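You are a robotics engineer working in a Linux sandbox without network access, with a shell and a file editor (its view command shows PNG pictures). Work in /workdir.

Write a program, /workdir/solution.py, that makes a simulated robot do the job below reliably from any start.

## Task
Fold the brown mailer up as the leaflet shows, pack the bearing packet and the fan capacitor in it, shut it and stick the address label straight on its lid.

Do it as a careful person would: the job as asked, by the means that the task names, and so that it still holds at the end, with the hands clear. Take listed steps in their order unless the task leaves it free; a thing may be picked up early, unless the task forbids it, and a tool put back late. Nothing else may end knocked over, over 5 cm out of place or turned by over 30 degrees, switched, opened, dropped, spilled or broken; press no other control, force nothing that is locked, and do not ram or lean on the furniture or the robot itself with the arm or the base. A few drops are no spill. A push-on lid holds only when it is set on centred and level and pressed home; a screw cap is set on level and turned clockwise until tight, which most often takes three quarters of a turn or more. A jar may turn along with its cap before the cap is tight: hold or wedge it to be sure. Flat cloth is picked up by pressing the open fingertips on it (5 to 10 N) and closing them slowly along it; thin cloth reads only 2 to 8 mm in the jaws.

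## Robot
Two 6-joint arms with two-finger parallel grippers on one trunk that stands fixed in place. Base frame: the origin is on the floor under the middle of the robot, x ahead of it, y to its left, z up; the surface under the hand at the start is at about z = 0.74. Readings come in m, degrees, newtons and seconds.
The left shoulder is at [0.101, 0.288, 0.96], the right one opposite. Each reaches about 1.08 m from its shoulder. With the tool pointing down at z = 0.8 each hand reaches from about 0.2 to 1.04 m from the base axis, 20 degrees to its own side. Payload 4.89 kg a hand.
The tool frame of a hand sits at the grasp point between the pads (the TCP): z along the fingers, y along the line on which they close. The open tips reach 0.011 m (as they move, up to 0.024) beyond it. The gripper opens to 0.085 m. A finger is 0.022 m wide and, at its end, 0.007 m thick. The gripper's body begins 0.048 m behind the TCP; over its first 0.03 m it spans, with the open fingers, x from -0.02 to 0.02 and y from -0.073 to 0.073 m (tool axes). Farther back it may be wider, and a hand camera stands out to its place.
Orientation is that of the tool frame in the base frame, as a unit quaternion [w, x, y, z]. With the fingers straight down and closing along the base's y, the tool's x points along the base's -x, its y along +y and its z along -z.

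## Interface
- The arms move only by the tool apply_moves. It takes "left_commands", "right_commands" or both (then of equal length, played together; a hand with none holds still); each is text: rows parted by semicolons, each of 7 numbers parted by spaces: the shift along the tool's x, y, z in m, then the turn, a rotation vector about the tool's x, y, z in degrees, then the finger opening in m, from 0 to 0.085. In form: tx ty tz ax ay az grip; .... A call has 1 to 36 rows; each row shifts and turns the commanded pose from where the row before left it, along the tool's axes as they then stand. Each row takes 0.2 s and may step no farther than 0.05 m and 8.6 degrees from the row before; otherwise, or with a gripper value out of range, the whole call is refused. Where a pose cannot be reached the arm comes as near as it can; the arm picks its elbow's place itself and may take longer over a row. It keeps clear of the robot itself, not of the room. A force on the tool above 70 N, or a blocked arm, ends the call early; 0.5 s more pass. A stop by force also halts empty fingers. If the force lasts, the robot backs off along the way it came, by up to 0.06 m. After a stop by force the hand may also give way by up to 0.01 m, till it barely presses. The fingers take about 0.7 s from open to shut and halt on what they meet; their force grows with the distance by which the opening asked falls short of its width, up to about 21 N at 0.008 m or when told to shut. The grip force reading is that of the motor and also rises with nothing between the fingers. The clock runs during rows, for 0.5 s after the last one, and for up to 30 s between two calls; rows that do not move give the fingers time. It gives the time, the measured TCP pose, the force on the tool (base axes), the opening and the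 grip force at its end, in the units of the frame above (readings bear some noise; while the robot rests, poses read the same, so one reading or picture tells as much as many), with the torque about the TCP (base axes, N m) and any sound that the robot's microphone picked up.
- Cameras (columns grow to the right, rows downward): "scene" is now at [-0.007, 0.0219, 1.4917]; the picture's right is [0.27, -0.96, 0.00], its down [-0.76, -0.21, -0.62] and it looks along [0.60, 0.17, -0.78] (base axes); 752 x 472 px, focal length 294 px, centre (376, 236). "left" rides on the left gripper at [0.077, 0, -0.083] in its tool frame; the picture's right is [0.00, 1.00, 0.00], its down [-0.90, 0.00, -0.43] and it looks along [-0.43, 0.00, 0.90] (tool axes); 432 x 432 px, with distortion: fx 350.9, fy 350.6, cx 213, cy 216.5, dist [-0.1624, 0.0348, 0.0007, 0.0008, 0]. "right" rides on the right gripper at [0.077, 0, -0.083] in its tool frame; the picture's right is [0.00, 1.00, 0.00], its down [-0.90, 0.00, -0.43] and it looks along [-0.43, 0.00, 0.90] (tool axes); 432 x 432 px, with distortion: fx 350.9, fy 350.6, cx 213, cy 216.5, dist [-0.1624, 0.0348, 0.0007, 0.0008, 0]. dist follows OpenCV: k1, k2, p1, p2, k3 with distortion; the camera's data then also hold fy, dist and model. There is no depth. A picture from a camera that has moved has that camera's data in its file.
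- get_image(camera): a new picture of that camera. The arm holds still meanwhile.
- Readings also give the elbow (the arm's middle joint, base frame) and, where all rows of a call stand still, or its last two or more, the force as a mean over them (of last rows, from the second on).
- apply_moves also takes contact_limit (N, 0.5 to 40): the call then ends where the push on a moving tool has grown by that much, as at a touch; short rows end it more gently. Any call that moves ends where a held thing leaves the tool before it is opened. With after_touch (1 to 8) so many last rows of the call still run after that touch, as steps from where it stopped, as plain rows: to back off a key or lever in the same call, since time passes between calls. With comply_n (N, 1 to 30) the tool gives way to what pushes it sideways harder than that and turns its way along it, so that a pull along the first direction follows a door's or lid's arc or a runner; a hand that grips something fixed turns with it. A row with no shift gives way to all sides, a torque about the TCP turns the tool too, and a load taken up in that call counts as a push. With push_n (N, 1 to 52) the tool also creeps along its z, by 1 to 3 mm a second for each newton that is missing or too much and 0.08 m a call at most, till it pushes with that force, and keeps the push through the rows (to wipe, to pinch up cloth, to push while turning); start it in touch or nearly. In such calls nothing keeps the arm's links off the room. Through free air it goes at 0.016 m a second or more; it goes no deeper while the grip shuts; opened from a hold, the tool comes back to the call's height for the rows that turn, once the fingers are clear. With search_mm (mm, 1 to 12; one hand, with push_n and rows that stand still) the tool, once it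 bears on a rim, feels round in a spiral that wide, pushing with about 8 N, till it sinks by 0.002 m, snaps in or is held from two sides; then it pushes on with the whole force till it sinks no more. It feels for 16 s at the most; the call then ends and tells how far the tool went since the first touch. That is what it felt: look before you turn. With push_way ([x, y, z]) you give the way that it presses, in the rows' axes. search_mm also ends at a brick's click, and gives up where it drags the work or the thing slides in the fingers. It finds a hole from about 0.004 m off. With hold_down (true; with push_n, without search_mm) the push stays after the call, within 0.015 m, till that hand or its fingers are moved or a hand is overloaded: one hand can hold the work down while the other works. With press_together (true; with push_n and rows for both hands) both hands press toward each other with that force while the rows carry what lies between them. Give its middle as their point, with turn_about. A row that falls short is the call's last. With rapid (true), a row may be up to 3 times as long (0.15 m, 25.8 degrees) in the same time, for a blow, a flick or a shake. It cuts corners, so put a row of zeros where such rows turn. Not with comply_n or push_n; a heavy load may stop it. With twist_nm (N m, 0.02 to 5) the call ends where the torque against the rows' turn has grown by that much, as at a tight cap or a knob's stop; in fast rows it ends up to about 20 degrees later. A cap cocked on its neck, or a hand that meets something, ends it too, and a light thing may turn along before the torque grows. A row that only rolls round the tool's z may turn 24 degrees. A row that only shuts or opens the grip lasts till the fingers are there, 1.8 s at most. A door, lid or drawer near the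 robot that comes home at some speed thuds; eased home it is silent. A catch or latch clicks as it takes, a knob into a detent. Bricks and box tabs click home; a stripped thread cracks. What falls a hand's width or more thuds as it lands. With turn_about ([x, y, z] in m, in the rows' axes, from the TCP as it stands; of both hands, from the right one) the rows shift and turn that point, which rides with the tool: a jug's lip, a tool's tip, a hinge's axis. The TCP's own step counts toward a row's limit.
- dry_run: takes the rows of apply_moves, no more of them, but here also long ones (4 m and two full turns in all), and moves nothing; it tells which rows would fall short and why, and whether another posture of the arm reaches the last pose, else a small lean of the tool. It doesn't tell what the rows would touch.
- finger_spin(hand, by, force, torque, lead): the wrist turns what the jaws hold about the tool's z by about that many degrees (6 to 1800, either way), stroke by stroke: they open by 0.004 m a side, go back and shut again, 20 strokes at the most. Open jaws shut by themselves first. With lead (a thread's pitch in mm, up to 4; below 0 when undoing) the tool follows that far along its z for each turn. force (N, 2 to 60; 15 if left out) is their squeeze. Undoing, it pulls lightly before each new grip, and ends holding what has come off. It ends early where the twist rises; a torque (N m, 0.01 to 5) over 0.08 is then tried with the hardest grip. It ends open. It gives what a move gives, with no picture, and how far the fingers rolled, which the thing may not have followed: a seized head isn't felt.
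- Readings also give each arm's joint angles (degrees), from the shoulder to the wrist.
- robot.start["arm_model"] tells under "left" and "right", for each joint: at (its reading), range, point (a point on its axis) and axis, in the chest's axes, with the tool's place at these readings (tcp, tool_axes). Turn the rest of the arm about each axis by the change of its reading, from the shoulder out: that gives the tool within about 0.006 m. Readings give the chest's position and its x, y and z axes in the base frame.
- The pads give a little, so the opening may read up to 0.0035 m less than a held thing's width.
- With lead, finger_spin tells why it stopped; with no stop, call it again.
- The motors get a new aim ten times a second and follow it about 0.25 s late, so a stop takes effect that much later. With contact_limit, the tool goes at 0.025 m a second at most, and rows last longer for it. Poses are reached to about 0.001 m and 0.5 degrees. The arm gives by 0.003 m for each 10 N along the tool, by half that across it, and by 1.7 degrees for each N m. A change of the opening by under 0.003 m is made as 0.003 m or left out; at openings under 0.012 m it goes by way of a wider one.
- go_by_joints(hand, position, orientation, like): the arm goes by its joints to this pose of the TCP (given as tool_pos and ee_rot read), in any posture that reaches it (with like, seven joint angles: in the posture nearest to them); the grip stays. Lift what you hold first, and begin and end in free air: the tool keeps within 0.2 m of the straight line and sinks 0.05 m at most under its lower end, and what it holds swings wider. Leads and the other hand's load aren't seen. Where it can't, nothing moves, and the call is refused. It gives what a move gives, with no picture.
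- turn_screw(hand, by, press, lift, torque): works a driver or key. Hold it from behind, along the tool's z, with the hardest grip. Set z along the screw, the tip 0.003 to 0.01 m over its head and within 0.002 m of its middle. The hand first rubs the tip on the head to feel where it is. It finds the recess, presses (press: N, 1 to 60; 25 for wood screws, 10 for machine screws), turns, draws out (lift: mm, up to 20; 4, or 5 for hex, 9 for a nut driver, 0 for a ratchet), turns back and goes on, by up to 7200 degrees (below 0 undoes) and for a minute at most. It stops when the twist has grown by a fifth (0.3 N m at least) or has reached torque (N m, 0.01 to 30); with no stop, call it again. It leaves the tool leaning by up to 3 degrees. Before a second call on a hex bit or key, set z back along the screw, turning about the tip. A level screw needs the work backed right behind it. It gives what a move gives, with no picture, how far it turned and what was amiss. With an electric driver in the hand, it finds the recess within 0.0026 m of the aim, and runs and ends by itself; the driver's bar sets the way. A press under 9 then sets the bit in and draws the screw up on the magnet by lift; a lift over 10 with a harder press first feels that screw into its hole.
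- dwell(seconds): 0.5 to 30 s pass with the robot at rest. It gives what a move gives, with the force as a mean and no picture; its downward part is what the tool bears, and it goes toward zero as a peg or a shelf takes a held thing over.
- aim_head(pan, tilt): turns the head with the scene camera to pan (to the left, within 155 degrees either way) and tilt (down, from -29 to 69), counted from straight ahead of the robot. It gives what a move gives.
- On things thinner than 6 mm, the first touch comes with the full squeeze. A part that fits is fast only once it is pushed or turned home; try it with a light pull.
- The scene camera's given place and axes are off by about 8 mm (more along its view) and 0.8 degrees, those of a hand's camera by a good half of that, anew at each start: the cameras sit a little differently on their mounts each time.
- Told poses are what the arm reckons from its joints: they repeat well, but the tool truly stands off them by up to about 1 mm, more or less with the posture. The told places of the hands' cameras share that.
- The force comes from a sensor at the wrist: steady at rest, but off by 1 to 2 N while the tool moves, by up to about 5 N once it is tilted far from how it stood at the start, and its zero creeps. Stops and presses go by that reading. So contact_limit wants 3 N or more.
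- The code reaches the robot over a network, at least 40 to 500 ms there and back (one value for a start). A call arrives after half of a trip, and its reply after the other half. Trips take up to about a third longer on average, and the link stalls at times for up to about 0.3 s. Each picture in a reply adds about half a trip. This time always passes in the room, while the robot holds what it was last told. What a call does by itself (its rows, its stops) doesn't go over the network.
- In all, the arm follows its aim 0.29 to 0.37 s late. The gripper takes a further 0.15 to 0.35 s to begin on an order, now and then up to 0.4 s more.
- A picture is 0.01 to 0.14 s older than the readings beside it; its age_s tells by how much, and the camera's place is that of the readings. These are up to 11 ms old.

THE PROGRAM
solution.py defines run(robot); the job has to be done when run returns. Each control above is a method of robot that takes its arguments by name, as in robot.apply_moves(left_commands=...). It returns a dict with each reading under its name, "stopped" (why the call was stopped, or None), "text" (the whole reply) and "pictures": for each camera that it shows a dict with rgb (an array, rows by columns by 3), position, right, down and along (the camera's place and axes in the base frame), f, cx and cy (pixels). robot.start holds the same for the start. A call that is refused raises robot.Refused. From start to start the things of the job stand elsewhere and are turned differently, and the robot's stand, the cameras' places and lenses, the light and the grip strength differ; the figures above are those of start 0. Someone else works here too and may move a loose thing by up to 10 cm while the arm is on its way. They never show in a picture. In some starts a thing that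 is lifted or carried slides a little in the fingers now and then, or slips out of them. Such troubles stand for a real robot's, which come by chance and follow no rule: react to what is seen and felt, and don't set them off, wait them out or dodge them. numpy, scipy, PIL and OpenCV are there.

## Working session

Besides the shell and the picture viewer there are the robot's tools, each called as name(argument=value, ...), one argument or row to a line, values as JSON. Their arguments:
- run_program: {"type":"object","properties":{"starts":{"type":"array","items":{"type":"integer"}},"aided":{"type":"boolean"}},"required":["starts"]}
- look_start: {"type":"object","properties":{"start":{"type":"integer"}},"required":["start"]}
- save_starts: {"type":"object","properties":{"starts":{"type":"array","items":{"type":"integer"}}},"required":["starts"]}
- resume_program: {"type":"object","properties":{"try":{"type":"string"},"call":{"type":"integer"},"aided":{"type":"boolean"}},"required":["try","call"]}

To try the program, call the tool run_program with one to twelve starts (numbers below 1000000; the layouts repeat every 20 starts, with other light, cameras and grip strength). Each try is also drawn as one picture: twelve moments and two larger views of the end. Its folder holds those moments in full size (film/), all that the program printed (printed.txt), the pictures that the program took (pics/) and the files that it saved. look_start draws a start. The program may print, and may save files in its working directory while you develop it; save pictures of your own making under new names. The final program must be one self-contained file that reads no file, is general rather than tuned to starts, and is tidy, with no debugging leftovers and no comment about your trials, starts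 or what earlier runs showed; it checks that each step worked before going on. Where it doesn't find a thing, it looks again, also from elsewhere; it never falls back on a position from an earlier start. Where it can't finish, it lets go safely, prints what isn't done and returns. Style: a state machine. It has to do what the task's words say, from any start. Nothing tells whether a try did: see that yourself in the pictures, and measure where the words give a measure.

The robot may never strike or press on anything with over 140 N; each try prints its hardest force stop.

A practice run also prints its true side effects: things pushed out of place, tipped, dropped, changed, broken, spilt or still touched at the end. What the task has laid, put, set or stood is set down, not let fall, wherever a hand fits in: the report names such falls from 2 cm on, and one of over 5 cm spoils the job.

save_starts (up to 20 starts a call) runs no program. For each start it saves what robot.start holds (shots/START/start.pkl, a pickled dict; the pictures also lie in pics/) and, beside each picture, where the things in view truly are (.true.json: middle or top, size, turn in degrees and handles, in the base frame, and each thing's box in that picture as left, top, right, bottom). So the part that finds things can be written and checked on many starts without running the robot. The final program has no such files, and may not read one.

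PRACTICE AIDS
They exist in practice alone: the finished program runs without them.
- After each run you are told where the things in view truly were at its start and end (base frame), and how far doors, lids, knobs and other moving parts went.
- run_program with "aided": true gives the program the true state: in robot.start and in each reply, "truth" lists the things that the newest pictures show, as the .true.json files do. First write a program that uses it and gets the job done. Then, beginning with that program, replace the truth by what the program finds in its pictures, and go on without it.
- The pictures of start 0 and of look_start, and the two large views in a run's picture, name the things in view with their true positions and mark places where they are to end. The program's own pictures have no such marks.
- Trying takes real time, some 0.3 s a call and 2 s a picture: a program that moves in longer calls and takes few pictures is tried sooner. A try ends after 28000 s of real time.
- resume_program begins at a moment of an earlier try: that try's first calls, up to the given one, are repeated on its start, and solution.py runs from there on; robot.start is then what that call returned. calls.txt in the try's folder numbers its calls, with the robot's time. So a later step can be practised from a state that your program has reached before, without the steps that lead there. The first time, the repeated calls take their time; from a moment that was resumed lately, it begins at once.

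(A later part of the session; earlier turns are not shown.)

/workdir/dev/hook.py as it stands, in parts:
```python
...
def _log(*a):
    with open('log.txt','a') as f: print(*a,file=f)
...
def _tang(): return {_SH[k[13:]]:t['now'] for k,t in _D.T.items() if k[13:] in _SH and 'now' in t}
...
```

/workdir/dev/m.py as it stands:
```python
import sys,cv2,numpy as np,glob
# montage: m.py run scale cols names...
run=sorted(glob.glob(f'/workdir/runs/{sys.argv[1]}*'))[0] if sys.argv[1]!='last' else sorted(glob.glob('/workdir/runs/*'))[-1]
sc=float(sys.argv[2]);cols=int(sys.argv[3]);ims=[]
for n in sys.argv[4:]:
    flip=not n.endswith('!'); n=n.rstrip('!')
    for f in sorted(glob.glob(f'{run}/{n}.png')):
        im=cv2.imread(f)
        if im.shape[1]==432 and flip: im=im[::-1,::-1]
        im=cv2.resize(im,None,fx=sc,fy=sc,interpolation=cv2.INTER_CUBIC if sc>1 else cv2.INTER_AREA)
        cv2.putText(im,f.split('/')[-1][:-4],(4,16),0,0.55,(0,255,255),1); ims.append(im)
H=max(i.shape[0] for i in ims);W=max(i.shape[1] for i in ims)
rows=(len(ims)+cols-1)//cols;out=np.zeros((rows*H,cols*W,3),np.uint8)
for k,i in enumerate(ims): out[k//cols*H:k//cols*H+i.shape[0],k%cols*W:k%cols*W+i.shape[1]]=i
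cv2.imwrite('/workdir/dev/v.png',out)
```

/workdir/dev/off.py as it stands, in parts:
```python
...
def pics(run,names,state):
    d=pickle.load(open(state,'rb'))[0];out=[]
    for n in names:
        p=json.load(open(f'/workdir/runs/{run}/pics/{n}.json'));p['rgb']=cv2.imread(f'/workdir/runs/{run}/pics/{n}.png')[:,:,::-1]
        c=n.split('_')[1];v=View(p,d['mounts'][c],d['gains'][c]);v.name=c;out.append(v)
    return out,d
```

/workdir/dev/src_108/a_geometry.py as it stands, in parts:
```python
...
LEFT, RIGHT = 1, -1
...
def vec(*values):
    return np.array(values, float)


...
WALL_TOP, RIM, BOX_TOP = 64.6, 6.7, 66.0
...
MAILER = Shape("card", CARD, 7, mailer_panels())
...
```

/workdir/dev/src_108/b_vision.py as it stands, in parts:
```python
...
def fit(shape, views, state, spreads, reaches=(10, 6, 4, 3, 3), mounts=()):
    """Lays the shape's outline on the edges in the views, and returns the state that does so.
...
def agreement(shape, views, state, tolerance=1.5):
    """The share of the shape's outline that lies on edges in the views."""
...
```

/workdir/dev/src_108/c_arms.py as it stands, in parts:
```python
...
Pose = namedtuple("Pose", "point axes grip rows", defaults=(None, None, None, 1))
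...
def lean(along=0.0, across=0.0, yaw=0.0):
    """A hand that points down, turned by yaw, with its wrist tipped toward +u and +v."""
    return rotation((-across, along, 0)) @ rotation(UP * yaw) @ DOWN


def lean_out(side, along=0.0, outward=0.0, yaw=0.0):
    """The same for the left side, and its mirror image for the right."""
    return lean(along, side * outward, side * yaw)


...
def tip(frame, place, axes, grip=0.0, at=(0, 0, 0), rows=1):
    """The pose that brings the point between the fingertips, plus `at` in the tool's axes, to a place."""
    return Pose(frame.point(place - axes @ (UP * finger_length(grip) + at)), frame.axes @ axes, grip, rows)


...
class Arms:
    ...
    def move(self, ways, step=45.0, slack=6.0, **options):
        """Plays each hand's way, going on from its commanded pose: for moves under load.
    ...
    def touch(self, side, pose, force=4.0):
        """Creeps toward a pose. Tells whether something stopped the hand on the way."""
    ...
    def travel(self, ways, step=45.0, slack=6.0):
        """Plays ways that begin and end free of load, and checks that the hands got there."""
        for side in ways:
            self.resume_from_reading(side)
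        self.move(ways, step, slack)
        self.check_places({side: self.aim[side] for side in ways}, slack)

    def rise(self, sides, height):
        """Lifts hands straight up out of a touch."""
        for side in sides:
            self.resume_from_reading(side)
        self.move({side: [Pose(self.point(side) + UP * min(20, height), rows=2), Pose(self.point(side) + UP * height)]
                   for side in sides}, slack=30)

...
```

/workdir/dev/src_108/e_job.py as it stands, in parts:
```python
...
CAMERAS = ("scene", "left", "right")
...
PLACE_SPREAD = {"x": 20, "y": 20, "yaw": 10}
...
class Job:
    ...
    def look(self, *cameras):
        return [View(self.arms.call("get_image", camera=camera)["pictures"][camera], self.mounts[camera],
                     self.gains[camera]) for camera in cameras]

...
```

resume_program(
  try="109_start151",
  call=166,
  aided=true,
)

```text
start 151: the program ran to its end; ended at 394 s after 21 calls; force stops 0; side effects: spares box is still touched; spares box left side is still touched; picture: runs/111_start151/film.png
truly, at the start (base frame, m): brown mailer middle [0.603, 0.013, 0.741], turned -73.0 degrees; bearing packet middle [0.604, 0.372, 0.749], turned -109.0 degrees; brown mailer inside top [0.606, 0.014, 0.743], turned -73.0 degrees; fan capacitor middle [0.642, 0.256, 0.749], turned -84.0 degrees; address label middle [0.807, -0.191, 0.81], turned -68.0 degrees; brown mailer right front ear middle [0.55, -0.13, 0.741], turned to -0.0 degrees (shut 90.0, open 0.0); brown mailer right outer wall middle [0.64, -0.112, 0.741], turned to 0.0 degrees (shut 90.0, open 0.0); brown mailer front wall middle [0.514, -0.013, 0.741], turned to 0.0 degrees (shut 90.0, open 0.0); brown mailer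 right wall top middle [0.65, -0.145, 0.741], turned to 0.0 degrees (shut 90.0, open 0.0); brown mailer right inner wall middle [0.659, -0.178, 0.741], turned to 0.0 degrees (shut 90.0, open 0.0); brown mailer right back ear middle [0.725, -0.078, 0.741], turned to 0.0 degrees (shut 90.0, open 0.0); brown mailer back wall middle [0.692, 0.04, 0.741], turned to -0.0 degrees (shut 90.0, open 0.0); brown mailer left inner wall middle [0.546, 0.204, 0.741], turned to 0.0 degrees (shut 90.0, open 0.0); brown mailer left front ear middle [0.48, 0.104, 0.741], turned to -0.0 degrees (shut 90.0, open 0.0); brown mailer left back ear middle [0.656, 0.156, 0.741], turned to 0.0 degrees (shut 90.0, open 0.0); brown mailer left wall top middle [0.556, 0.171, 0.741], turned to 0.0 degrees (shut 90.0, open 0.0)
truly, at the end (base frame, m): brown mailer middle [0.473, -0.047, 0.741], turned -91.0 degrees; bearing packet middle [0.604, 0.372, 0.749], turned -109.0 degrees; brown mailer inside top [0.477, -0.048, 0.743], turned -91.0 degrees; address label middle [0.807, -0.191, 0.81], turned -68.0 degrees; brown mailer left inner wall middle [0.475, 0.043, 0.775], turned to 99.2 degrees (shut 90.0, open 0.0); brown mailer left outer wall middle [0.475, 0.051, 0.773], turned to 90.4 degrees (shut 90.0, open 0.0); brown mailer left wall top middle [0.475, 0.047, 0.805], turned to 80.0 degrees (shut 90.0, open 0.0); brown mailer left front ear middle [0.44, 0.048, 0.773], turned to 90.0 degrees (shut 90.0, open 0.0); brown mailer front wall middle [0.411, -0.047, 0.773], turned to 87.9 degrees (shut 90.0, open 0.0); brown mailer right front ear middle [0.437, -0.145, 0.773], turned to 82.9 degrees (shut 90.0, open 0.0); brown mailer right back ear middle [0.507, -0.147, 0.773], turned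 to 81.9 degrees (shut 90.0, open 0.0); brown mailer back wall middle [0.536, -0.048, 0.773], turned to 87.9 degrees (shut 90.0, open 0.0); brown mailer right outer wall middle [0.472, -0.177, 0.741], turned to 0.0 degrees (shut 90.0, open 0.0); brown mailer lid middle [0.54, -0.048, 0.864], turned to -0.4 degrees (shut 90.0, open 0.0); brown mailer tuck flap middle [0.544, -0.049, 0.952], turned to -0.0 degrees (shut 90.0, open 0.0); label feeder middle [0.858, -0.17, 0.792], turned -68.0 degrees
truly, parts that move: brown mailer right front ear turns from 90 (shut) to 0 (open) degrees: -0 at the start, -41.2 to 143.4 on the way, 82.9 at the end; brown mailer right outer wall turns from 90 (shut) to 0 (open) degrees: 0 at the start, -0.2 to 0.4 on the way, 0 at the end; brown mailer front wall turns from 90 (shut) to 0 (open) degrees: 0 at the start, -0.5 to 150.1 on the way, 87.9 at the end; brown mailer right wall top turns from 90 (shut) to 0 (open) degrees: 0 at the start, 0 to 1.9 on the way, 1.1 at the end; brown mailer right inner wall turns from 90 (shut) to 0 (open) degrees: 0 at the start, 0 to 0 on the way, -0 at the end; brown mailer right back ear turns from 90 (shut) to 0 (open) degrees: 0 at the start, -29.5 to 141.8 on the way, 81.9 at the end; brown mailer back wall turns from 90 (shut) to 0 (open) degrees: -0 at the start, -0.5 to 148.6 on the way, 87.9 at the end; brown mailer left inner wall turns from 90 (shut) to 0 (open) degrees: 0 at the start, 0 to 109.4 on the way, 99.2 at the end
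```

```bash
cd /workdir; cut -c1-240 runs/111_start151/log.txt; python3 dev/m.py 111 1.5 3 p0168 p0174 p0175 
```

```text
#167 [368] experiment:1981 pic scene
#168 [368] experiment:1981 pic left
#169 [368] experiment:1981 pic right
truth {'eRF': 82.9, 'Ro': 0.0, 'F': 85.2, 'Rt': 1.1, 'Ri': 0.0, 'eRB': 81.9, 'B': 85.3, 'Li': 62.8, 'eLF': 90.3, 'eLB': 90.3, 'Lt': 94.0, 'Lo': 90.4, 'wL': 10.7, 'wR': 0.0, 'lid': -0.4, 'tuck': -0.0} {'x': 473.0, 'y': -47.0, 'z': 1.0, 'yaw'
#170 [371] experiment:1986 l:0.1,88.1,16.2 F=-0,8,7 w=24.8 r:3.0,-30.5,5.4 F=-3,-3,30 | eRF=83 F=85 eRB=82 B=85 Li=70 eLF=90 eLB=90 Lt=92 Lo=90 wL=11 mailer@473,-47,1,-91,0 packet@604,372,9,-109,0 capacitor@642,256,9,-84,0 feeder@858,-170,5
    (20, 16) 13.2 {'F': 85.2, 'B': 85.3, 'Li': 69.7, 'eLF': 89.6, 'eLB': 90.3, 'Lt': 92.3, 'Lo': 89.8}
#171 [373] experiment:1986 l:0.2,90.3,16.5 F=-0,5,3 w=20.9 r:3.1,-30.5,5.4 F=-3,-3,31 | Li=84 Lt=83
    (14, 17) 20.0 {'F': 85.2, 'B': 85.3, 'Li': 83.6, 'eLF': 89.4, 'eLB': 90.3, 'Lt': 83.2, 'Lo': 89.2}
#172 [375] experiment:1986 l:0.2,91.5,16.4 F=1,4,1 w=18.0 r:3.1,-30.5,5.4 F=-3,-3,31 | Li=93 Lt=77
    (10, 18) 18.4 {'F': 85.2, 'B': 85.3, 'Li': 93.0, 'eLF': 89.4, 'eLB': 90.3, 'Lt': 77.1, 'Lo': 89.1}
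#173 [377] experiment:1986 l:0.3,95.2,16.9 F=2,9,0 w=9.2 r:3.1,-30.6,5.4 F=-3,-3,30 | Li=109 Lt=71
    (7, 19) 9.2 {'F': 85.2, 'B': 85.3, 'Li': 109.4, 'eLF': 90.0, 'eLB': 90.3, 'Lt': 70.6, 'Lo': 90.4}
#174 [377] experiment:1988 pic scene
#175 [377] experiment:1988 pic left
#176 [377] experiment:1988 pic right
#177 [380] experiment:1986 l:-0.1,93.2,16.8 F=1,9,1 w=13.7 r:3.1,-30.6,5.4 F=-3,-3,30 | Li=103 Lt=76
    (12, 18) 4.1 {'F': 85.2, 'B': 85.3, 'Li': 103.0, 'eLF': 90.0, 'eLB': 90.3, 'Lt': 76.2, 'Lo': 90.4}
#178 [382] experiment:1986 l:-0.1,87.8,16.2 F=-1,7,1 w=23.9 r:3.1,-30.7,5.4 F=-3,-3,30
    (22, 18) 4.1 {'F': 85.2, 'B': 85.3, 'Li': 101.7, 'eLF': 90.0, 'eLB': 90.3, 'Lt': 77.6, 'Lo': 90.4}
#179 [384] experiment:1986 l:-0.2,88.8,15.9 F=-2,10,6 w=22.0 r:3.2,-30.7,5.4 F=-3,-4,30
    (20, 16) 5.4 {'F': 85.2, 'B': 85.3, 'Li': 101.7, 'eLF': 90.0, 'eLB': 90.3, 'Lt': 77.6, 'Lo': 90.4}
#180 [386] experiment:1986 l:-0.1,91.7,15.5 F=1,8,4 w=16.0 r:3.3,-30.8,5.4 F=-3,-4,31
    (14, 17) 4.3 {'F': 85.2, 'B': 85.3, 'Li': 101.6, 'eLF': 90.0, 'eLB': 90.3, 'Lt': 77.6, 'Lo': 90.4}
#181 [388] experiment:1986 l:0.2,93.9,15.7 F=1,7,1 w=11.2 r:3.3,-30.8,5.4 F=-3,-4,31
    (10, 18) 3.6 {'F': 85.2, 'B': 85.2, 'Li': 101.6, 'eLF': 90.0, 'eLB': 90.3, 'Lt': 77.6, 'Lo': 90.4}
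#182 [390] experiment:1986 l:-0.1,95.4,15.7 F=3,3,0 w=9.5 r:3.4,-30.6,5.3 F=-3,-4,31 | Lt=79
    (4, 19) 16.7 {'F': 85.2, 'B': 85.2, 'Li': 101.5, 'eLF': 89.6, 'eLB': 90.3, 'Lt': 78.8, 'Lo': 89.9}
#183 [390] experiment:1988 pic scene
#184 [390] experiment:1988 pic left
#185 [390] experiment:1988 pic right
#186 [393] experiment:1986 l:0.5,93.0,16.7 F=1,8,3 w=13.1 r:3.4,-30.6,5.3 F=-3,-5,31 HEARD click, click | Li=100
    (12, 18) 4.6 {'F': 86.4, 'B': 86.2, 'Li': 99.6, 'eLF': 90.0, 'eLB': 90.3, 'Lt': 79.7, 'Lo': 90.4}
#187 [394] experiment:1986 l:0.3,87.7,16.1 F=2,8,1 w=23.6 r:3.4,-30.6,5.3 F=-3,-4,31 | F=88 B=88
    (22, 18) 4.4 {'F': 87.9, 'B': 87.9, 'Li': 99.2, 'eLF': 90.0, 'eLB': 90.3, 'Lt': 80.0, 'Lo': 90.4}
```

```bash
cd /workdir; cat > dev/x151.py <<'E'
CALL=169
def experiment(j):
    arms=j.arms;side=LEFT
    j.mailer.update(x=471.5,y=-47.7,yaw=-0.4);frame=j.frame
    def T(m): _log('   ',m,{k:v for k,v in _tang().items() if k in('Lo','Lt','Li','F','B','eLF','eLB')})
    j.look(*CAMERAS);T('start')
    arms.move({side: [Pose(grip=30.0, rows=4)]});T('open')
    arms.rise([side], 75);T('risen')
    j.look('left')
    arms.travel({side: [tip(frame, vec(0, side * 92, BOX_TOP + 12), lean(), rows=6)]});T('above')
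    for f in (4,8,12,18,25):
        arms.touch(side, tip(frame, vec(0, side * 92, BOX_TOP - 10), lean()), f);T(f)
        j.look('left')
        arms.rise([side],10);T('off')
E
dev/mk runs/110_start151/state_0151_fold_side_wall.pk dev/x151.py; grep -n "^BOX_TOP\|^WALL_TOP\|RIM\b.*=" dev/src/*.py | head -5
```

```text
dev/src/a_geometry.py:106:WALL_TOP, RIM, BOX_TOP = 64.6, 6.7, 66.0
```

resume_program(
  try="109_start151",
  call=169,
  aided=true,
)

```text
start 151: the program ran to its end; ended at 425 s after 22 calls; force stops 0; side effects: spares box is still touched; picture: runs/112_start151/film.png
truly, at the start (base frame, m): brown mailer middle [0.603, 0.013, 0.741], turned -73.0 degrees; bearing packet middle [0.604, 0.372, 0.749], turned -109.0 degrees; brown mailer inside top [0.606, 0.014, 0.743], turned -73.0 degrees; fan capacitor middle [0.642, 0.256, 0.749], turned -84.0 degrees; address label middle [0.807, -0.191, 0.81], turned -68.0 degrees; brown mailer right front ear middle [0.55, -0.13, 0.741], turned to -0.0 degrees (shut 90.0, open 0.0); brown mailer right outer wall middle [0.64, -0.112, 0.741], turned to 0.0 degrees (shut 90.0, open 0.0); brown mailer front wall middle [0.514, -0.013, 0.741], turned to 0.0 degrees (shut 90.0, open 0.0); brown mailer right wall top middle [0.65, -0.145, 0.741], turned to 0.0 degrees (shut 90.0, open 0.0); brown mailer right inner wall middle [0.659, -0.178, 0.741], turned to 0.0 degrees (shut 90.0, open 0.0); brown mailer right back ear middle [0.725, -0.078, 0.741], turned to 0.0 degrees (shut 90.0, open 0.0); brown mailer back wall middle [0.692, 0.04, 0.741], turned to -0.0 degrees (shut 90.0, open 0.0); brown mailer left inner wall middle [0.546, 0.204, 0.741], turned to 0.0 degrees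 (shut 90.0, open 0.0); brown mailer left front ear middle [0.48, 0.104, 0.741], turned to -0.0 degrees (shut 90.0, open 0.0); brown mailer left back ear middle [0.656, 0.156, 0.741], turned to 0.0 degrees (shut 90.0, open 0.0); brown mailer left wall top middle [0.556, 0.171, 0.741], turned to 0.0 degrees (shut 90.0, open 0.0)
truly, at the end (base frame, m): brown mailer middle [0.474, -0.047, 0.741], turned -91.0 degrees; bearing packet middle [0.604, 0.372, 0.749], turned -109.0 degrees; brown mailer inside top [0.478, -0.047, 0.743], turned -91.0 degrees; fan capacitor middle [0.642, 0.256, 0.749], turned -84.0 degrees; address label middle [0.807, -0.191, 0.81], turned -68.0 degrees; brown mailer left inner wall middle [0.476, 0.059, 0.806], turned to 64.7 degrees (shut 90.0, open 0.0); brown mailer left wall top middle [0.476, 0.09, 0.795], turned to 47.5 degrees (shut 90.0, open 0.0); brown mailer right front ear middle [0.436, -0.145, 0.774], turned to 82.8 degrees (shut 90.0, open 0.0); brown mailer front wall middle [0.41, -0.046, 0.773], turned to 85.8 degrees (shut 90.0, open 0.0); brown mailer right back ear middle [0.509, -0.146, 0.774], turned to 81.9 degrees (shut 90.0, open 0.0); brown mailer left front ear middle [0.439, 0.052, 0.774], turned to 83.8 degrees (shut 90.0, open 0.0); brown mailer back wall middle [0.538, -0.048, 0.773], turned to 85.8 degrees (shut 90.0, open 0.0); brown mailer left lid wing middle [0.542, 0.062, 0.865], turned to 10.7 degrees (shut 90.0, open 0.0); brown mailer left back ear middle [0.512, 0.05, 0.774], turned to 83.8 degrees (shut 90.0, open 0.0); brown mailer left outer wall middle [0.476, 0.071, 0.766], turned to 51.9 degrees (shut 90.0, open 0.0); brown mailer right outer wall middle [0.472, -0.177, 0.741], turned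 to 0.0 degrees (shut 90.0, open 0.0)
truly, parts that move: brown mailer right front ear turns from 90 (shut) to 0 (open) degrees: -0 at the start, -0 to 82.9 on the way, 82.8 at the end; brown mailer right outer wall turns from 90 (shut) to 0 (open) degrees: 0 at the start, 0 to 0 on the way, 0 at the end; brown mailer front wall turns from 90 (shut) to 0 (open) degrees: 0 at the start, 0 to 85.8 on the way, 85.8 at the end; brown mailer right wall top turns from 90 (shut) to 0 (open) degrees: 0 at the start, 0 to 0 on the way, 0 at the end; brown mailer right inner wall turns from 90 (shut) to 0 (open) degrees: 0 at the start, 0 to 0 on the way, 0 at the end; brown mailer right back ear turns from 90 (shut) to 0 (open) degrees: 0 at the start, 0 to 81.9 on the way, 81.9 at the end; brown mailer back wall turns from 90 (shut) to 0 (open) degrees: -0 at the start, -0 to 85.8 on the way, 85.8 at the end; brown mailer left inner wall turns from 90 (shut) to 0 (open) degrees: 0 at the start, 0 to 109.4 on the way, 64.7 at the end
```

```bash
cd /workdir; cut -c1-200 runs/112_start151/log.txt | grep -v pic
```

```text
    start {'F': 85.2, 'B': 85.2, 'Li': 93.8, 'eLF': 90.0, 'eLB': 82.9, 'Lt': 69.4, 'Lo': 90.4}
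#173 [391] experiment:1981 l:-0.2,88.7,16.6 F=0,-1,0 w=30.1 r:3.3,-30.8,5.4 F=-3,-4,30 | eRF=83 F=85 eRB=82 B=85 Li=89 eLF=89 eLB=83 Lt=71 Lo=88 wL=8 mailer@473,-47,1,-91,0 packet@604,372,9,-109,0 cap
    open {'F': 85.2, 'B': 85.2, 'Li': 89.2, 'eLF': 89.3, 'eLB': 82.9, 'Lt': 71.0, 'Lo': 88.4}
#174 [392] experiment:1982 l:0.0,86.5,91.3 F=-0,-1,0 w=29.5 r:3.2,-30.8,5.4 F=-2,-3,30 | Li=63 eLF=84 Lt=53 Lo=52
    risen {'F': 85.2, 'B': 85.2, 'Li': 62.9, 'eLF': 83.6, 'eLB': 82.9, 'Lt': 52.9, 'Lo': 51.9}
#176 [395] experiment:1984 l:-0.2,92.1,78.4 F=-0,-1,1 r:3.3,-30.7,5.4 F=-3,-3,30 | wL=11
    above {'F': 85.2, 'B': 85.2, 'Li': 62.9, 'eLF': 83.5, 'eLB': 82.9, 'Lt': 52.9, 'Lo': 51.9}
#177 [398] experiment:1986 l:0.5,92.1,67.7 F=1,-0,1 r:3.3,-30.7,5.4 F=-3,-3,31 STOP stopped in row 14 (left hand): the force on the tool changed by as muc
    4 {'F': 85.2, 'B': 85.2, 'Li': 63.8, 'eLF': 83.6, 'eLB': 82.9, 'Lt': 53.7, 'Lo': 51.9}
#179 [400] experiment:1988 l:-0.5,92.1,77.5 F=1,-0,-0 r:3.3,-30.6,5.4 F=-3,-3,30
    off {'F': 85.2, 'B': 85.2, 'Li': 63.8, 'eLF': 83.6, 'eLB': 82.9, 'Lt': 53.7, 'Lo': 51.9}
#180 [404] experiment:1986 l:-0.2,91.6,67.5 F=1,0,2 r:3.3,-30.6,5.4 F=-2,-3,30 STOP stopped in row 15 (left hand): the force on the tool changed by as muc
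    8 {'F': 85.2, 'B': 85.2, 'Li': 63.9, 'eLF': 84.4, 'eLB': 82.9, 'Lt': 53.7, 'Lo': 52.3}
#182 [406] experiment:1988 l:0.3,91.7,76.6 F=0,-0,-0 r:3.5,-30.6,5.4 F=-2,-3,30
    off {'F': 85.2, 'B': 85.2, 'Li': 63.9, 'eLF': 83.6, 'eLB': 82.9, 'Lt': 53.7, 'Lo': 51.9}
#183 [410] experiment:1986 l:0.0,91.0,67.6 F=2,0,2 r:3.5,-30.5,5.4 F=-2,-3,31 STOP stopped in row 16 (left hand): the force on the tool changed by as muc | Li=65
    12 {'F': 85.2, 'B': 85.2, 'Li': 65.2, 'eLF': 85.0, 'eLB': 82.9, 'Lt': 52.5, 'Lo': 52.8}
#185 [411] experiment:1988 l:0.2,92.2,76.7 F=1,-0,0 r:3.5,-30.5,5.4 F=-2,-2,30
    off {'F': 85.2, 'B': 85.2, 'Li': 64.7, 'eLF': 83.5, 'eLB': 82.9, 'Lt': 52.5, 'Lo': 51.9}
#186 [416] experiment:1986 l:0.5,91.1,67.2 F=2,-0,3 r:3.5,-30.4,5.4 F=-2,-3,30 STOP stopped in row 19 (left hand): the force on the tool changed by as muc | Li=69 Lt=49
    18 {'F': 85.4, 'B': 85.4, 'Li': 69.4, 'eLF': 84.9, 'eLB': 82.9, 'Lt': 48.6, 'Lo': 53.1}
#188 [418] experiment:1988 l:0.4,91.8,76.1 F=0,-1,0 r:3.5,-30.4,5.4 F=-2,-2,30 | Li=65
    off {'F': 85.4, 'B': 85.4, 'Li': 64.7, 'eLF': 83.5, 'eLB': 82.9, 'Lt': 48.6, 'Lo': 51.9}
#189 [423] experiment:1986 l:0.7,91.3,66.9 F=0,-0,4 r:3.6,-30.3,5.4 F=-2,-2,30 STOP stopped in row 21 (left hand): the force on the tool changed by as muc | Li=72 Lt=47
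    25 {'F': 85.8, 'B': 85.8, 'Li': 71.6, 'eLF': 84.6, 'eLB': 82.9, 'Lt': 46.9, 'Lo': 52.4}
#191 [424] experiment:1988 l:0.6,92.1,75.8 F=0,-0,-0 r:3.6,-30.3,5.4 F=-2,-2,30 | Li=65
    off {'F': 85.8, 'B': 85.8, 'Li': 64.7, 'eLF': 83.8, 'eLB': 82.9, 'Lt': 47.5, 'Lo': 51.9}
```

```bash
cd /workdir; cat > dev/x151.py <<'E'
CALL=166
def experiment(j):
    arms=j.arms;side=LEFT
    j.mailer.update(x=471.5,y=-47.7,yaw=-0.4);frame=j.frame
    def T(m): _log('   ',m,arms.reading['left_gripper_force'],{k:v for k,v in _tang().items() if k in('Lo','Lt','Li','F','B')})
    def astride(grip, z, tilt=0, rows=4):
        return tip(frame, vec(0, side * 100.2, z), lean_out(side, 0, tilt), grip, (0, side * grip / 2, 0), rows)
    arms.aim[side]=astride(27,16)
    arms.move({side:[astride(*p) for p in ((20, 16), (14, 17), (10, 18), (7, 19))]});T('in')
    for z in (18,17,16,15,14,13):
        arms.move({side:[astride(7,z,0,2)]});T(z)
    arms.move({side:[astride(12,13),astride(22,13)]});T('open')
E
dev/mk runs/110_start151/state_0151_fold_side_wall.pk dev/x151.py
```

```text
(no output)
```

resume_program(
  try="109_start151",
  call=166,
  aided=true,
)

```text
start 151: the program ran to its end; ended at 384 s after 8 calls; force stops 0; side effects: spares box is still touched; spares box left side is still touched; picture: runs/113_start151/film.png
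truly, at the start (base frame, m): brown mailer middle [0.603, 0.013, 0.741], turned -73.0 degrees; bearing packet middle [0.604, 0.372, 0.749], turned -109.0 degrees; brown mailer inside top [0.606, 0.014, 0.743], turned -73.0 degrees; fan capacitor middle [0.642, 0.256, 0.749], turned -84.0 degrees; address label middle [0.807, -0.191, 0.81], turned -68.0 degrees; brown mailer right front ear middle [0.55, -0.13, 0.741], turned to -0.0 degrees (shut 90.0, open 0.0); brown mailer right outer wall middle [0.64, -0.112, 0.741], turned to 0.0 degrees (shut 90.0, open 0.0); brown mailer front wall middle [0.514, -0.013, 0.741], turned to 0.0 degrees (shut 90.0, open 0.0); brown mailer right wall top middle [0.65, -0.145, 0.741], turned to 0.0 degrees (shut 90.0, open 0.0); brown mailer right inner wall middle [0.659, -0.178, 0.741], turned to 0.0 degrees (shut 90.0, open 0.0); brown mailer right back ear middle [0.725, -0.078, 0.741], turned to 0.0 degrees (shut 90.0, open 0.0); brown mailer back wall middle [0.692, 0.04, 0.741], turned to -0.0 degrees (shut 90.0, open 0.0); brown mailer left inner wall middle [0.546, 0.204, 0.741], turned to 0.0 degrees (shut 90.0, open 0.0); brown mailer left front ear middle [0.48, 0.104, 0.741], turned to -0.0 degrees (shut 90.0, open 0.0); brown mailer left back ear middle [0.656, 0.156, 0.741], turned to 0.0 degrees (shut 90.0, open 0.0); brown mailer left wall top middle [0.556, 0.171, 0.741], turned to 0.0 degrees (shut 90.0, open 0.0)
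truly, at the end (base frame, m): brown mailer middle [0.473, -0.047, 0.741], turned -91.0 degrees; bearing packet middle [0.604, 0.372, 0.749], turned -109.0 degrees; brown mailer inside top [0.477, -0.047, 0.743], turned -91.0 degrees; address label middle [0.807, -0.191, 0.81], turned -68.0 degrees; brown mailer left inner wall middle [0.475, 0.044, 0.775], turned to 102.6 degrees (shut 90.0, open 0.0); brown mailer left outer wall middle [0.475, 0.051, 0.773], turned to 90.3 degrees (shut 90.0, open 0.0); brown mailer left wall top middle [0.475, 0.047, 0.805], turned to 76.6 degrees (shut 90.0, open 0.0); brown mailer left front ear middle [0.438, 0.048, 0.774], turned to 89.9 degrees (shut 90.0, open 0.0); brown mailer right front ear middle [0.435, -0.145, 0.774], turned to 82.9 degrees (shut 90.0, open 0.0); brown mailer front wall middle [0.409, -0.046, 0.773], turned to 85.2 degrees (shut 90.0, open 0.0); brown mailer right back ear middle [0.509, -0.147, 0.774], turned to 81.9 degrees (shut 90.0, open 0.0); brown mailer back wall middle [0.538, -0.048, 0.773], turned to 85.2 degrees (shut 90.0, open 0.0); brown mailer right outer wall middle [0.471, -0.177, 0.741], turned to 0.0 degrees (shut 90.0, open 0.0); brown mailer lid middle [0.546, -0.048, 0.864], turned to -0.4 degrees (shut 90.0, open 0.0); brown mailer tuck flap middle [0.553, -0.049, 0.951], turned to -0.0 degrees (shut 90.0, open 0.0); label feeder middle [0.858, -0.17, 0.792], turned -68.0 degrees
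truly, parts that move: brown mailer right front ear turns from 90 (shut) to 0 (open) degrees: -0 at the start, -0 to 82.9 on the way, 82.9 at the end; brown mailer right outer wall turns from 90 (shut) to 0 (open) degrees: 0 at the start, 0 to 0 on the way, 0 at the end; brown mailer front wall turns from 90 (shut) to 0 (open) degrees: 0 at the start, 0 to 85.2 on the way, 85.2 at the end; brown mailer right wall top turns from 90 (shut) to 0 (open) degrees: 0 at the start, 0 to 0 on the way, 0 at the end; brown mailer right inner wall turns from 90 (shut) to 0 (open) degrees: 0 at the start, 0 to 0 on the way, 0 at the end; brown mailer right back ear turns from 90 (shut) to 0 (open) degrees: 0 at the start, 0 to 81.9 on the way, 81.9 at the end; brown mailer back wall turns from 90 (shut) to 0 (open) degrees: -0 at the start, -0 to 85.2 on the way, 85.2 at the end; brown mailer left inner wall turns from 90 (shut) to 0 (open) degrees: 0 at the start, 0 to 110.2 on the way, 102.6 at the end
```

```bash
cd /workdir; cut -c1-160 runs/113_start151/log.txt | grep -v pic | sed 's/ r:[^ ]* F=[^ ]*//; s/|.*//'
```

```text
#167 [373] experiment:1983 l:0.4,95.7,16.9 F=1,9,1 w=9.2 
    in 11.8 {'F': 85.2, 'B': 85.2, 'Li': 110.2, 'Lt': 69.9, 'Lo': 90.3}
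#168 [374] experiment:1985 l:0.3,95.6,16.9 F=0,9,4 w=9.2
    18 13.0 {'F': 85.2, 'B': 85.2, 'Li': 109.9, 'Lt': 70.1, 'Lo': 90.3}
#169 [376] experiment:1985 l:0.3,95.6,16.8 F=-0,10,7 w=9.5
    17 13.1 {'F': 85.2, 'B': 85.2, 'Li': 109.8, 'Lt': 70.3, 'Lo': 90.4}
#170 [377] experiment:1985 l:0.3,95.5,16.8 F=-1,10,9 w=9.5
    16 13.3 {'F': 85.2, 'B': 85.2, 'Li': 109.6, 'Lt': 70.4, 'Lo': 90.4}
#171 [378] experiment:1985 l:0.4,95.5,16.8 F=-2,11,12 w=9.5
    15 12.5 {'F': 85.2, 'B': 85.2, 'Li': 109.5, 'Lt': 70.6, 'Lo': 90.4}
#172 [379] experiment:1985 l:0.4,95.4,16.6 F=-2,11,14 w=9.5 
    14 12.7 {'F': 85.2, 'B': 85.2, 'Li': 107.7, 'Lt': 72.4, 'Lo': 90.4}
#173 [380] experiment:1985 l:0.4,95.4,16.5 F=-2,11,14 w=9.5
    13 13.2 {'F': 85.2, 'B': 85.2, 'Li': 106.9, 'Lt': 73.3, 'Lo': 90.4}
#174 [384] experiment:1986 l:0.3,87.9,11.3 F=2,7,2 w=23.6 
    open 3.7 {'F': 85.2, 'B': 85.2, 'Li': 102.6, 'Lt': 76.6, 'Lo': 90.3}
```

```bash
cd /workdir; cat > dev/x151.py <<'E'
CALL=166
def experiment(j):
    arms=j.arms;side=LEFT
    j.mailer.update(x=471.5,y=-47.7,yaw=-0.4);frame=j.frame
    def T(m): _log('   ',m,arms.reading['left_gripper_force'],{k:v for k,v in _tang().items() if k in('Lo','Lt','Li','F','B')})
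    def astride(grip, z, tilt=0, rows=4):
        return tip(frame, vec(0, side * 100.2, z), lean_out(side, 0, tilt), grip, (0, side * grip / 2, 0), rows)
    arms.aim[side]=astride(27,16)
    arms.move({side:[astride(*p) for p in ((20, 16), (14, 17), (10, 18), (7, 19))]});T('in')
    for z in (13,11,9,7,5):
        arms.move({side:[astride(7,z,0,4)]});T(z)
    arms.move({side:[astride(12,12),astride(22,14)]});T('open')
    arms.move({side: [Pose(grip=30.0, rows=4)]});T('open')
    arms.rise([side], 75);T('risen')
    arms.travel({side: [tip(frame, vec(0, side * 92, BOX_TOP + 12), lean(), rows=6)]});T('above')
    for f in (8,14,22):
        arms.touch(side, tip(frame, vec(0, side * 92, BOX_TOP - 10), lean()), f);T(f)
        arms.rise([side],10)
E
dev/mk runs/110_start151/state_0151_fold_side_wall.pk dev/x151.py
```

```text
(no output)
```

resume_program(
  try="109_start151",
  call=166,
  aided=true,
)

```text
start 151: the program ran to its end; ended at 408 s after 16 calls; force stops 0; side effects: spares box is still touched; picture: runs/114_start151/film.png
truly, at the start (base frame, m): brown mailer middle [0.603, 0.013, 0.741], turned -73.0 degrees; bearing packet middle [0.604, 0.372, 0.749], turned -109.0 degrees; brown mailer inside top [0.606, 0.014, 0.743], turned -73.0 degrees; fan capacitor middle [0.642, 0.256, 0.749], turned -84.0 degrees; address label middle [0.807, -0.191, 0.81], turned -68.0 degrees; brown mailer right front ear middle [0.55, -0.13, 0.741], turned to -0.0 degrees (shut 90.0, open 0.0); brown mailer right outer wall middle [0.64, -0.112, 0.741], turned to 0.0 degrees (shut 90.0, open 0.0); brown mailer front wall middle [0.514, -0.013, 0.741], turned to 0.0 degrees (shut 90.0, open 0.0); brown mailer right wall top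 middle [0.65, -0.145, 0.741], turned to 0.0 degrees (shut 90.0, open 0.0); brown mailer right inner wall middle [0.659, -0.178, 0.741], turned to 0.0 degrees (shut 90.0, open 0.0); brown mailer right back ear middle [0.725, -0.078, 0.741], turned to 0.0 degrees (shut 90.0, open 0.0); brown mailer back wall middle [0.692, 0.04, 0.741], turned to -0.0 degrees (shut 90.0, open 0.0); brown mailer left inner wall middle [0.546, 0.204, 0.741], turned to 0.0 degrees (shut 90.0, open 0.0); brown mailer left front ear middle [0.48, 0.104, 0.741], turned to -0.0 degrees (shut 90.0, open 0.0); brown mailer left back ear middle [0.656, 0.156, 0.741], turned to 0.0 degrees (shut 90.0, open 0.0); brown mailer left wall top middle [0.556, 0.171, 0.741], turned to 0.0 degrees (shut 90.0, open 0.0)
truly, at the end (base frame, m): brown mailer middle [0.474, -0.047, 0.741], turned -91.0 degrees; bearing packet middle [0.604, 0.372, 0.749], turned -109.0 degrees; brown mailer inside top [0.478, -0.047, 0.743], turned -91.0 degrees; fan capacitor middle [0.642, 0.256, 0.749], turned -84.0 degrees; address label middle [0.807, -0.191, 0.81], turned -68.0 degrees; brown mailer left wall top middle [0.475, 0.048, 0.804], turned to 92.7 degrees (shut 90.0, open 0.0); brown mailer left inner wall middle [0.475, 0.044, 0.773], turned to 86.7 degrees (shut 90.0, open 0.0); brown mailer left outer wall middle [0.475, 0.051, 0.773], turned to 89.6 degrees (shut 90.0, open 0.0); brown mailer front wall middle [0.411, -0.046, 0.773], turned to 88.1 degrees (shut 90.0, open 0.0); brown mailer right front ear middle [0.437, -0.145, 0.773], turned to 82.9 degrees (shut 90.0, open 0.0); brown mailer left front ear middle [0.44, 0.049, 0.773], turned to 89.5 degrees (shut 90.0, open 0.0); brown mailer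 right back ear middle [0.507, -0.146, 0.773], turned to 81.9 degrees (shut 90.0, open 0.0); brown mailer back wall middle [0.536, -0.048, 0.773], turned to 88.0 degrees (shut 90.0, open 0.0); brown mailer right outer wall middle [0.472, -0.177, 0.741], turned to 0.0 degrees (shut 90.0, open 0.0); brown mailer lid middle [0.54, -0.048, 0.864], turned to -0.3 degrees (shut 90.0, open 0.0); brown mailer tuck flap middle [0.543, -0.048, 0.952], turned to -0.0 degrees (shut 90.0, open 0.0)
truly, parts that move: brown mailer right front ear turns from 90 (shut) to 0 (open) degrees: -0 at the start, -0 to 82.9 on the way, 82.9 at the end; brown mailer right outer wall turns from 90 (shut) to 0 (open) degrees: 0 at the start, 0 to 0 on the way, 0 at the end; brown mailer front wall turns from 90 (shut) to 0 (open) degrees: 0 at the start, 0 to 88.1 on the way, 88.1 at the end; brown mailer right wall top turns from 90 (shut) to 0 (open) degrees: 0 at the start, 0 to 0 on the way, 0 at the end; brown mailer right inner wall turns from 90 (shut) to 0 (open) degrees: 0 at the start, 0 to 0 on the way, 0 at the end; brown mailer right back ear turns from 90 (shut) to 0 (open) degrees: 0 at the start, 0 to 81.9 on the way, 81.9 at the end; brown mailer back wall turns from 90 (shut) to 0 (open) degrees: -0 at the start, -0 to 88 on the way, 88 at the end; brown mailer left inner wall turns from 90 (shut) to 0 (open) degrees: 0 at the start, 0 to 110.2 on the way, 86.7 at the end
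```

```bash
cd /workdir; cut -c1-200 runs/114_start151/log.txt | grep -v pic | sed 's/ r:[^ ]* F=[^ ]*//; s/|.*//'
```

```text
#167 [373] experiment:1983 l:0.4,95.7,16.9 F=1,9,1 w=9.2 
    in 11.8 {'F': 85.2, 'B': 85.2, 'Li': 110.2, 'Lt': 69.9, 'Lo': 90.3}
#168 [375] experiment:1985 l:0.1,95.4,15.9 F=-2,11,14 w=9.5 
    13 13.0 {'F': 85.2, 'B': 85.2, 'Li': 102.5, 'Lt': 77.8, 'Lo': 90.4}
#169 [376] experiment:1985 l:0.2,95.4,15.1 F=-2,11,16 w=9.2 HEARD click, click 
    11 13.0 {'F': 86.9, 'B': 86.7, 'Li': 100.7, 'Lt': 79.6, 'Lo': 90.4}
#170 [378] experiment:1985 l:0.9,95.4,12.5 F=-2,11,16 w=9.2 
    9 13.6 {'F': 87.1, 'B': 87.1, 'Li': 100.7, 'Lt': 79.6, 'Lo': 90.4}
#171 [380] experiment:1985 l:1.0,95.3,11.1 F=-2,11,16 w=9.2
    7 12.7 {'F': 87.4, 'B': 87.3, 'Li': 100.7, 'Lt': 79.7, 'Lo': 90.4}
#172 [381] experiment:1985 l:1.2,95.3,9.2 F=0,12,17 w=9.2
    5 13.0 {'F': 87.5, 'B': 87.4, 'Li': 100.7, 'Lt': 79.7, 'Lo': 90.4}
#173 [384] experiment:1986 l:0.3,87.6,11.5 F=1,8,-2 w=23.6
    open 3.9 {'F': 87.9, 'B': 87.9, 'Li': 99.3, 'Lt': 79.9, 'Lo': 90.3}
#174 [386] experiment:1987 l:0.0,89.0,12.2 F=0,-0,-0 w=30.4
    open 0.0 {'F': 88.0, 'B': 87.9, 'Li': 99.2, 'Lt': 80.0, 'Lo': 89.6}
#175 [388] experiment:1988 l:1.1,85.1,88.5 F=0,-0,0 w=30.4
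    risen 0.1 {'F': 88.0, 'B': 87.9, 'Li': 99.2, 'Lt': 80.0, 'Lo': 89.6}
#176 [390] experiment:1989 l:-0.5,91.8,77.8 F=1,-1,1
    above 21.5 {'F': 88.0, 'B': 87.9, 'Li': 99.2, 'Lt': 80.0, 'Lo': 89.6}
#177 [394] experiment:1991 l:-1.3,91.8,66.7 F=1,0,1 STOP stopped in row 16 (left hand): the force on the tool changed by as muc 
    8 20.7 {'F': 88.0, 'B': 88.0, 'Li': 99.1, 'Lt': 80.2, 'Lo': 89.6}
#178 [396] experiment:1992 l:-0.6,92.1,76.0 F=0,-0,1
#179 [400] experiment:1991 l:-0.4,91.6,65.8 F=1,-0,1 STOP stopped in row 18 (left hand): the force on the tool changed by as muc 
    14 21.0 {'F': 88.1, 'B': 88.0, 'Li': 92.3, 'Lt': 87.0, 'Lo': 89.6}
#180 [401] experiment:1992 l:-0.3,91.7,75.7 F=1,-1,0
#181 [406] experiment:1991 l:-0.0,91.2,65.4 F=1,-1,2 STOP stopped in row 20 (left hand): the force on the tool changed by as muc 
    22 21.5 {'F': 88.1, 'B': 88.0, 'Li': 86.7, 'Lt': 92.7, 'Lo': 89.6}
#182 [408] experiment:1992 l:-0.8,92.4,74.6 F=1,-0,-0
```

```bash
cd /workdir; cat > dev/est.py <<'E'
exec(open('/workdir/dev/off.py').read())
for names,s in ((['146_scene','147_left','148_right'],'0148_fold_front_wall'),(['164_scene','165_left','166_right'],'0164_fold_ears'),(['189_scene','190_left','191_right'],'0186_fold_ears'),(['213_scene','214_left','215_right'],'0208_fold_side_wall')):
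    V,d=pics('109_start147',names,f'/workdir/runs/110_start147/state_{s}.pk');m=d['mailer']
    sp={**PLACE_SPREAD, **{h:6 for h in MAILER.panels if abs(m.get(h,0))>1}};sp.update(lid=10,tuck=6)
    st=fit(MAILER,V,m,sp);st=fit(MAILER,V,st,sp);print(names[0],round(agreement(MAILER,V,st),2),{k:round(float(v),1) for k,v in st.items()})
E
python3 dev/est.py; sed -n 195,218p runs/110_start147/log.txt | cut -c1-220;  sed -n 138,162p runs/109_start147/calls.txt | awk '{printf "%s(%s)%s ", $1,$2,substr($4,1,1)}'; echo; for f in runs/*/log.txt; do n=${f:5:3}; [ $((10#$n)) -ge 80 ] && awk -v f=$f '/^STATE/{s=$2} s=="fold_ears"||s=="fold_back_wall"{ if (match($0,/wL=[-0-9]+/)) w=substr($0,RSTART+3,RLENGTH-3); if (match($0,/wR=[-0-9]+/)) r=substr($0,RSTART+3,RLENGTH-3)} END{if(w!="")printf "%s:%s/%s ", substr(f,6,12),w,r}' $f; done
```

```text
146_scene 0.79 {'x': 567.8, 'y': 2.4, 'yaw': -0.4, 'back': 87.8, ('wing', 1): 7.6, ('back ear', 1): -15.5, ('back ear', -1): -12.8, 'lid': 2.2, 'tuck': -0.9}
164_scene 0.7 {'x': 570.5, 'y': 2.4, 'yaw': -0.1, 'back': 89.0, ('wing', 1): 7.9, ('back ear', 1): -15.2, ('back ear', -1): -12.7, 'lid': 0.9, 'tuck': -0.7, 'front': 85.7, ('front ear', 1): -9.1, ('front ear', -1): -13.5}
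189_scene 0.74 {'x': 571.1, 'y': 2.4, 'yaw': -0.1, 'back': 83.1, ('wing', 1): 32.1, ('back ear', 1): 84.2, ('back ear', -1): -15.0, 'lid': -2.5, 'tuck': -0.9, 'front': 85.9, ('front ear', 1): 82.2, ('front ear', -1): -13.3}
213_scene 0.77 {'x': 571.5, 'y': 2.2, 'yaw': -0.1, 'back': 85.8, ('wing', 1): 26.0, ('back ear', 1): 83.7, ('back ear', -1): 83.5, 'lid': -2.0, 'tuck': -0.9, 'front': 87.3, ('front ear', 1): 82.6, ('front ear', -1): 83.1}
STATE fold_ears call 164
#165 [304] fold_ears:1288 l:-40.0,209.9,169.7 F=-0,-0,1 r:-14.0,-39.5,170.6 F=-0,-1,0
#166 [306] hold:1207 r:7.0,-14.7,17.9 F=-0,-2,-0
#167 [308] hold:1208 r:8.0,-15.0,5.4 F=-0,-0,2
#168 [309] hold:1209 r:8.0,-14.8,4.2 F=-7,-4,29
#169 [309] can_follow:630 dry every row is in reach
#170 [312] sweep_ear:1318 l:-98.7,123.8,20.8 F=-0,-1,1 r:8.0,-14.8,4.2 F=-7,-4,30
#171 [315] sweep_ear:1319 l:-23.6,102.9,32.9 F=-0,1,0 r:8.2,-14.7,4.2 F=-6,-4,30 | F=91 eLF=96
#172 [317] sweep_ear:1320 l:-28.3,70.3,17.2 F=0,0,1 r:8.3,-14.7,4.3 F=-6,-4,29 | F=87 eLF=146
#173 [321] sweep_ear:1321 r:8.3,-14.8,4.2 F=-7,-1,29
#174 [324] sweep_ear:1322 l:-30.2,123.5,17.3 F=0,-1,1 r:8.3,-14.8,4.2 F=-6,-2,28 | F=83 eLF=84
#175 [325] sweep_ear:1323 l:-30.7,193.6,116.6 F=-0,-0,0 r:8.4,-14.7,4.2 F=-6,-2,29
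#176 [328] sweep_ear:1318 l:98.4,122.9,22.3 F=0,-1,2 r:8.5,-14.7,4.2 F=-6,-2,29
#177 [331] sweep_ear:1319 l:22.2,100.8,31.2 F=1,0,2 r:8.8,-14.8,4.2 F=-6,-1,29 | eLB=91 wL=17 lid=-1 mailer@571,4,1,-90,0
#178 [333] sweep_ear:1320 l:29.8,69.4,16.6 F=0,0,2 r:8.8,-14.8,4.2 F=-6,-1,29 | eLB=143 B=86
#179 [337] sweep_ear:1321 r:8.9,-14.8,4.2 F=-6,-2,29
#180 [340] sweep_ear:1322 l:30.1,122.7,16.3 F=1,-1,2 r:9.0,-14.8,4.2 F=-5,-1,29 | eLB=83 B=83
#181 [341] sweep_ear:1323 l:29.1,192.4,115.9 F=0,-1,1 r:9.0,-14.8,4.3 F=-5,-2,29
#182 [342] fold_ears:1293 r:8.4,-15.1,121.5 F=-1,-1,-0
#183 [348] view_mailer:957 l:14.0,169.8,313.5 F=-0,-1,1 w=84.7 r:14.6,-168.7,313.4 F=-0,-0,-0 w=85.0
#184 [348] view_mailer:958 pic scene
#185 [348] view_mailer:958 pic left
#186 [348] view_mailer:958 pic right
   SEEN agree=0.75 depth=19.0 y=2 yaw=-0.1 err -0.2,-2.1,-0.1 
138(266.9)g 139(267.0)g 140(267.1)g 141(271.6)a 142(273.3)a 143(274.8)a 144(276.4)a 145(276.5)d 146(279.0)a 147(282.1)a 148(284.0)a 149(288.5)d 150(290.8)a 151(292.1)a 152(294.9)a 153(298.0)a 154(299.9)a 155(304.5)d 156(306.7)a 157(308.0)a 158(309.7)a 159(315.6)a 160(315.7)g 161(315.8)g 162(315.8)g 
080_start20/:8/ 081_start23/:8/ 081_start32/:8/ 081_start33/:8/ 081_start42/:8/ 081_start46/:8/ 083_start46/:8/ 088_start61/:8/ 088_start64/:8/ 088_start65/:8/ 088_start66/:8/ 088_start67/:8/ 088_start68/:8/ 088_start70/:8/ 088_start71/:11/ 088_start74/:8/ 088_start75/:8/ 102_start122:8/ 102_start125:8/ 107_start122:8/ 110_start147:17/ 110_start151:8/ 
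```

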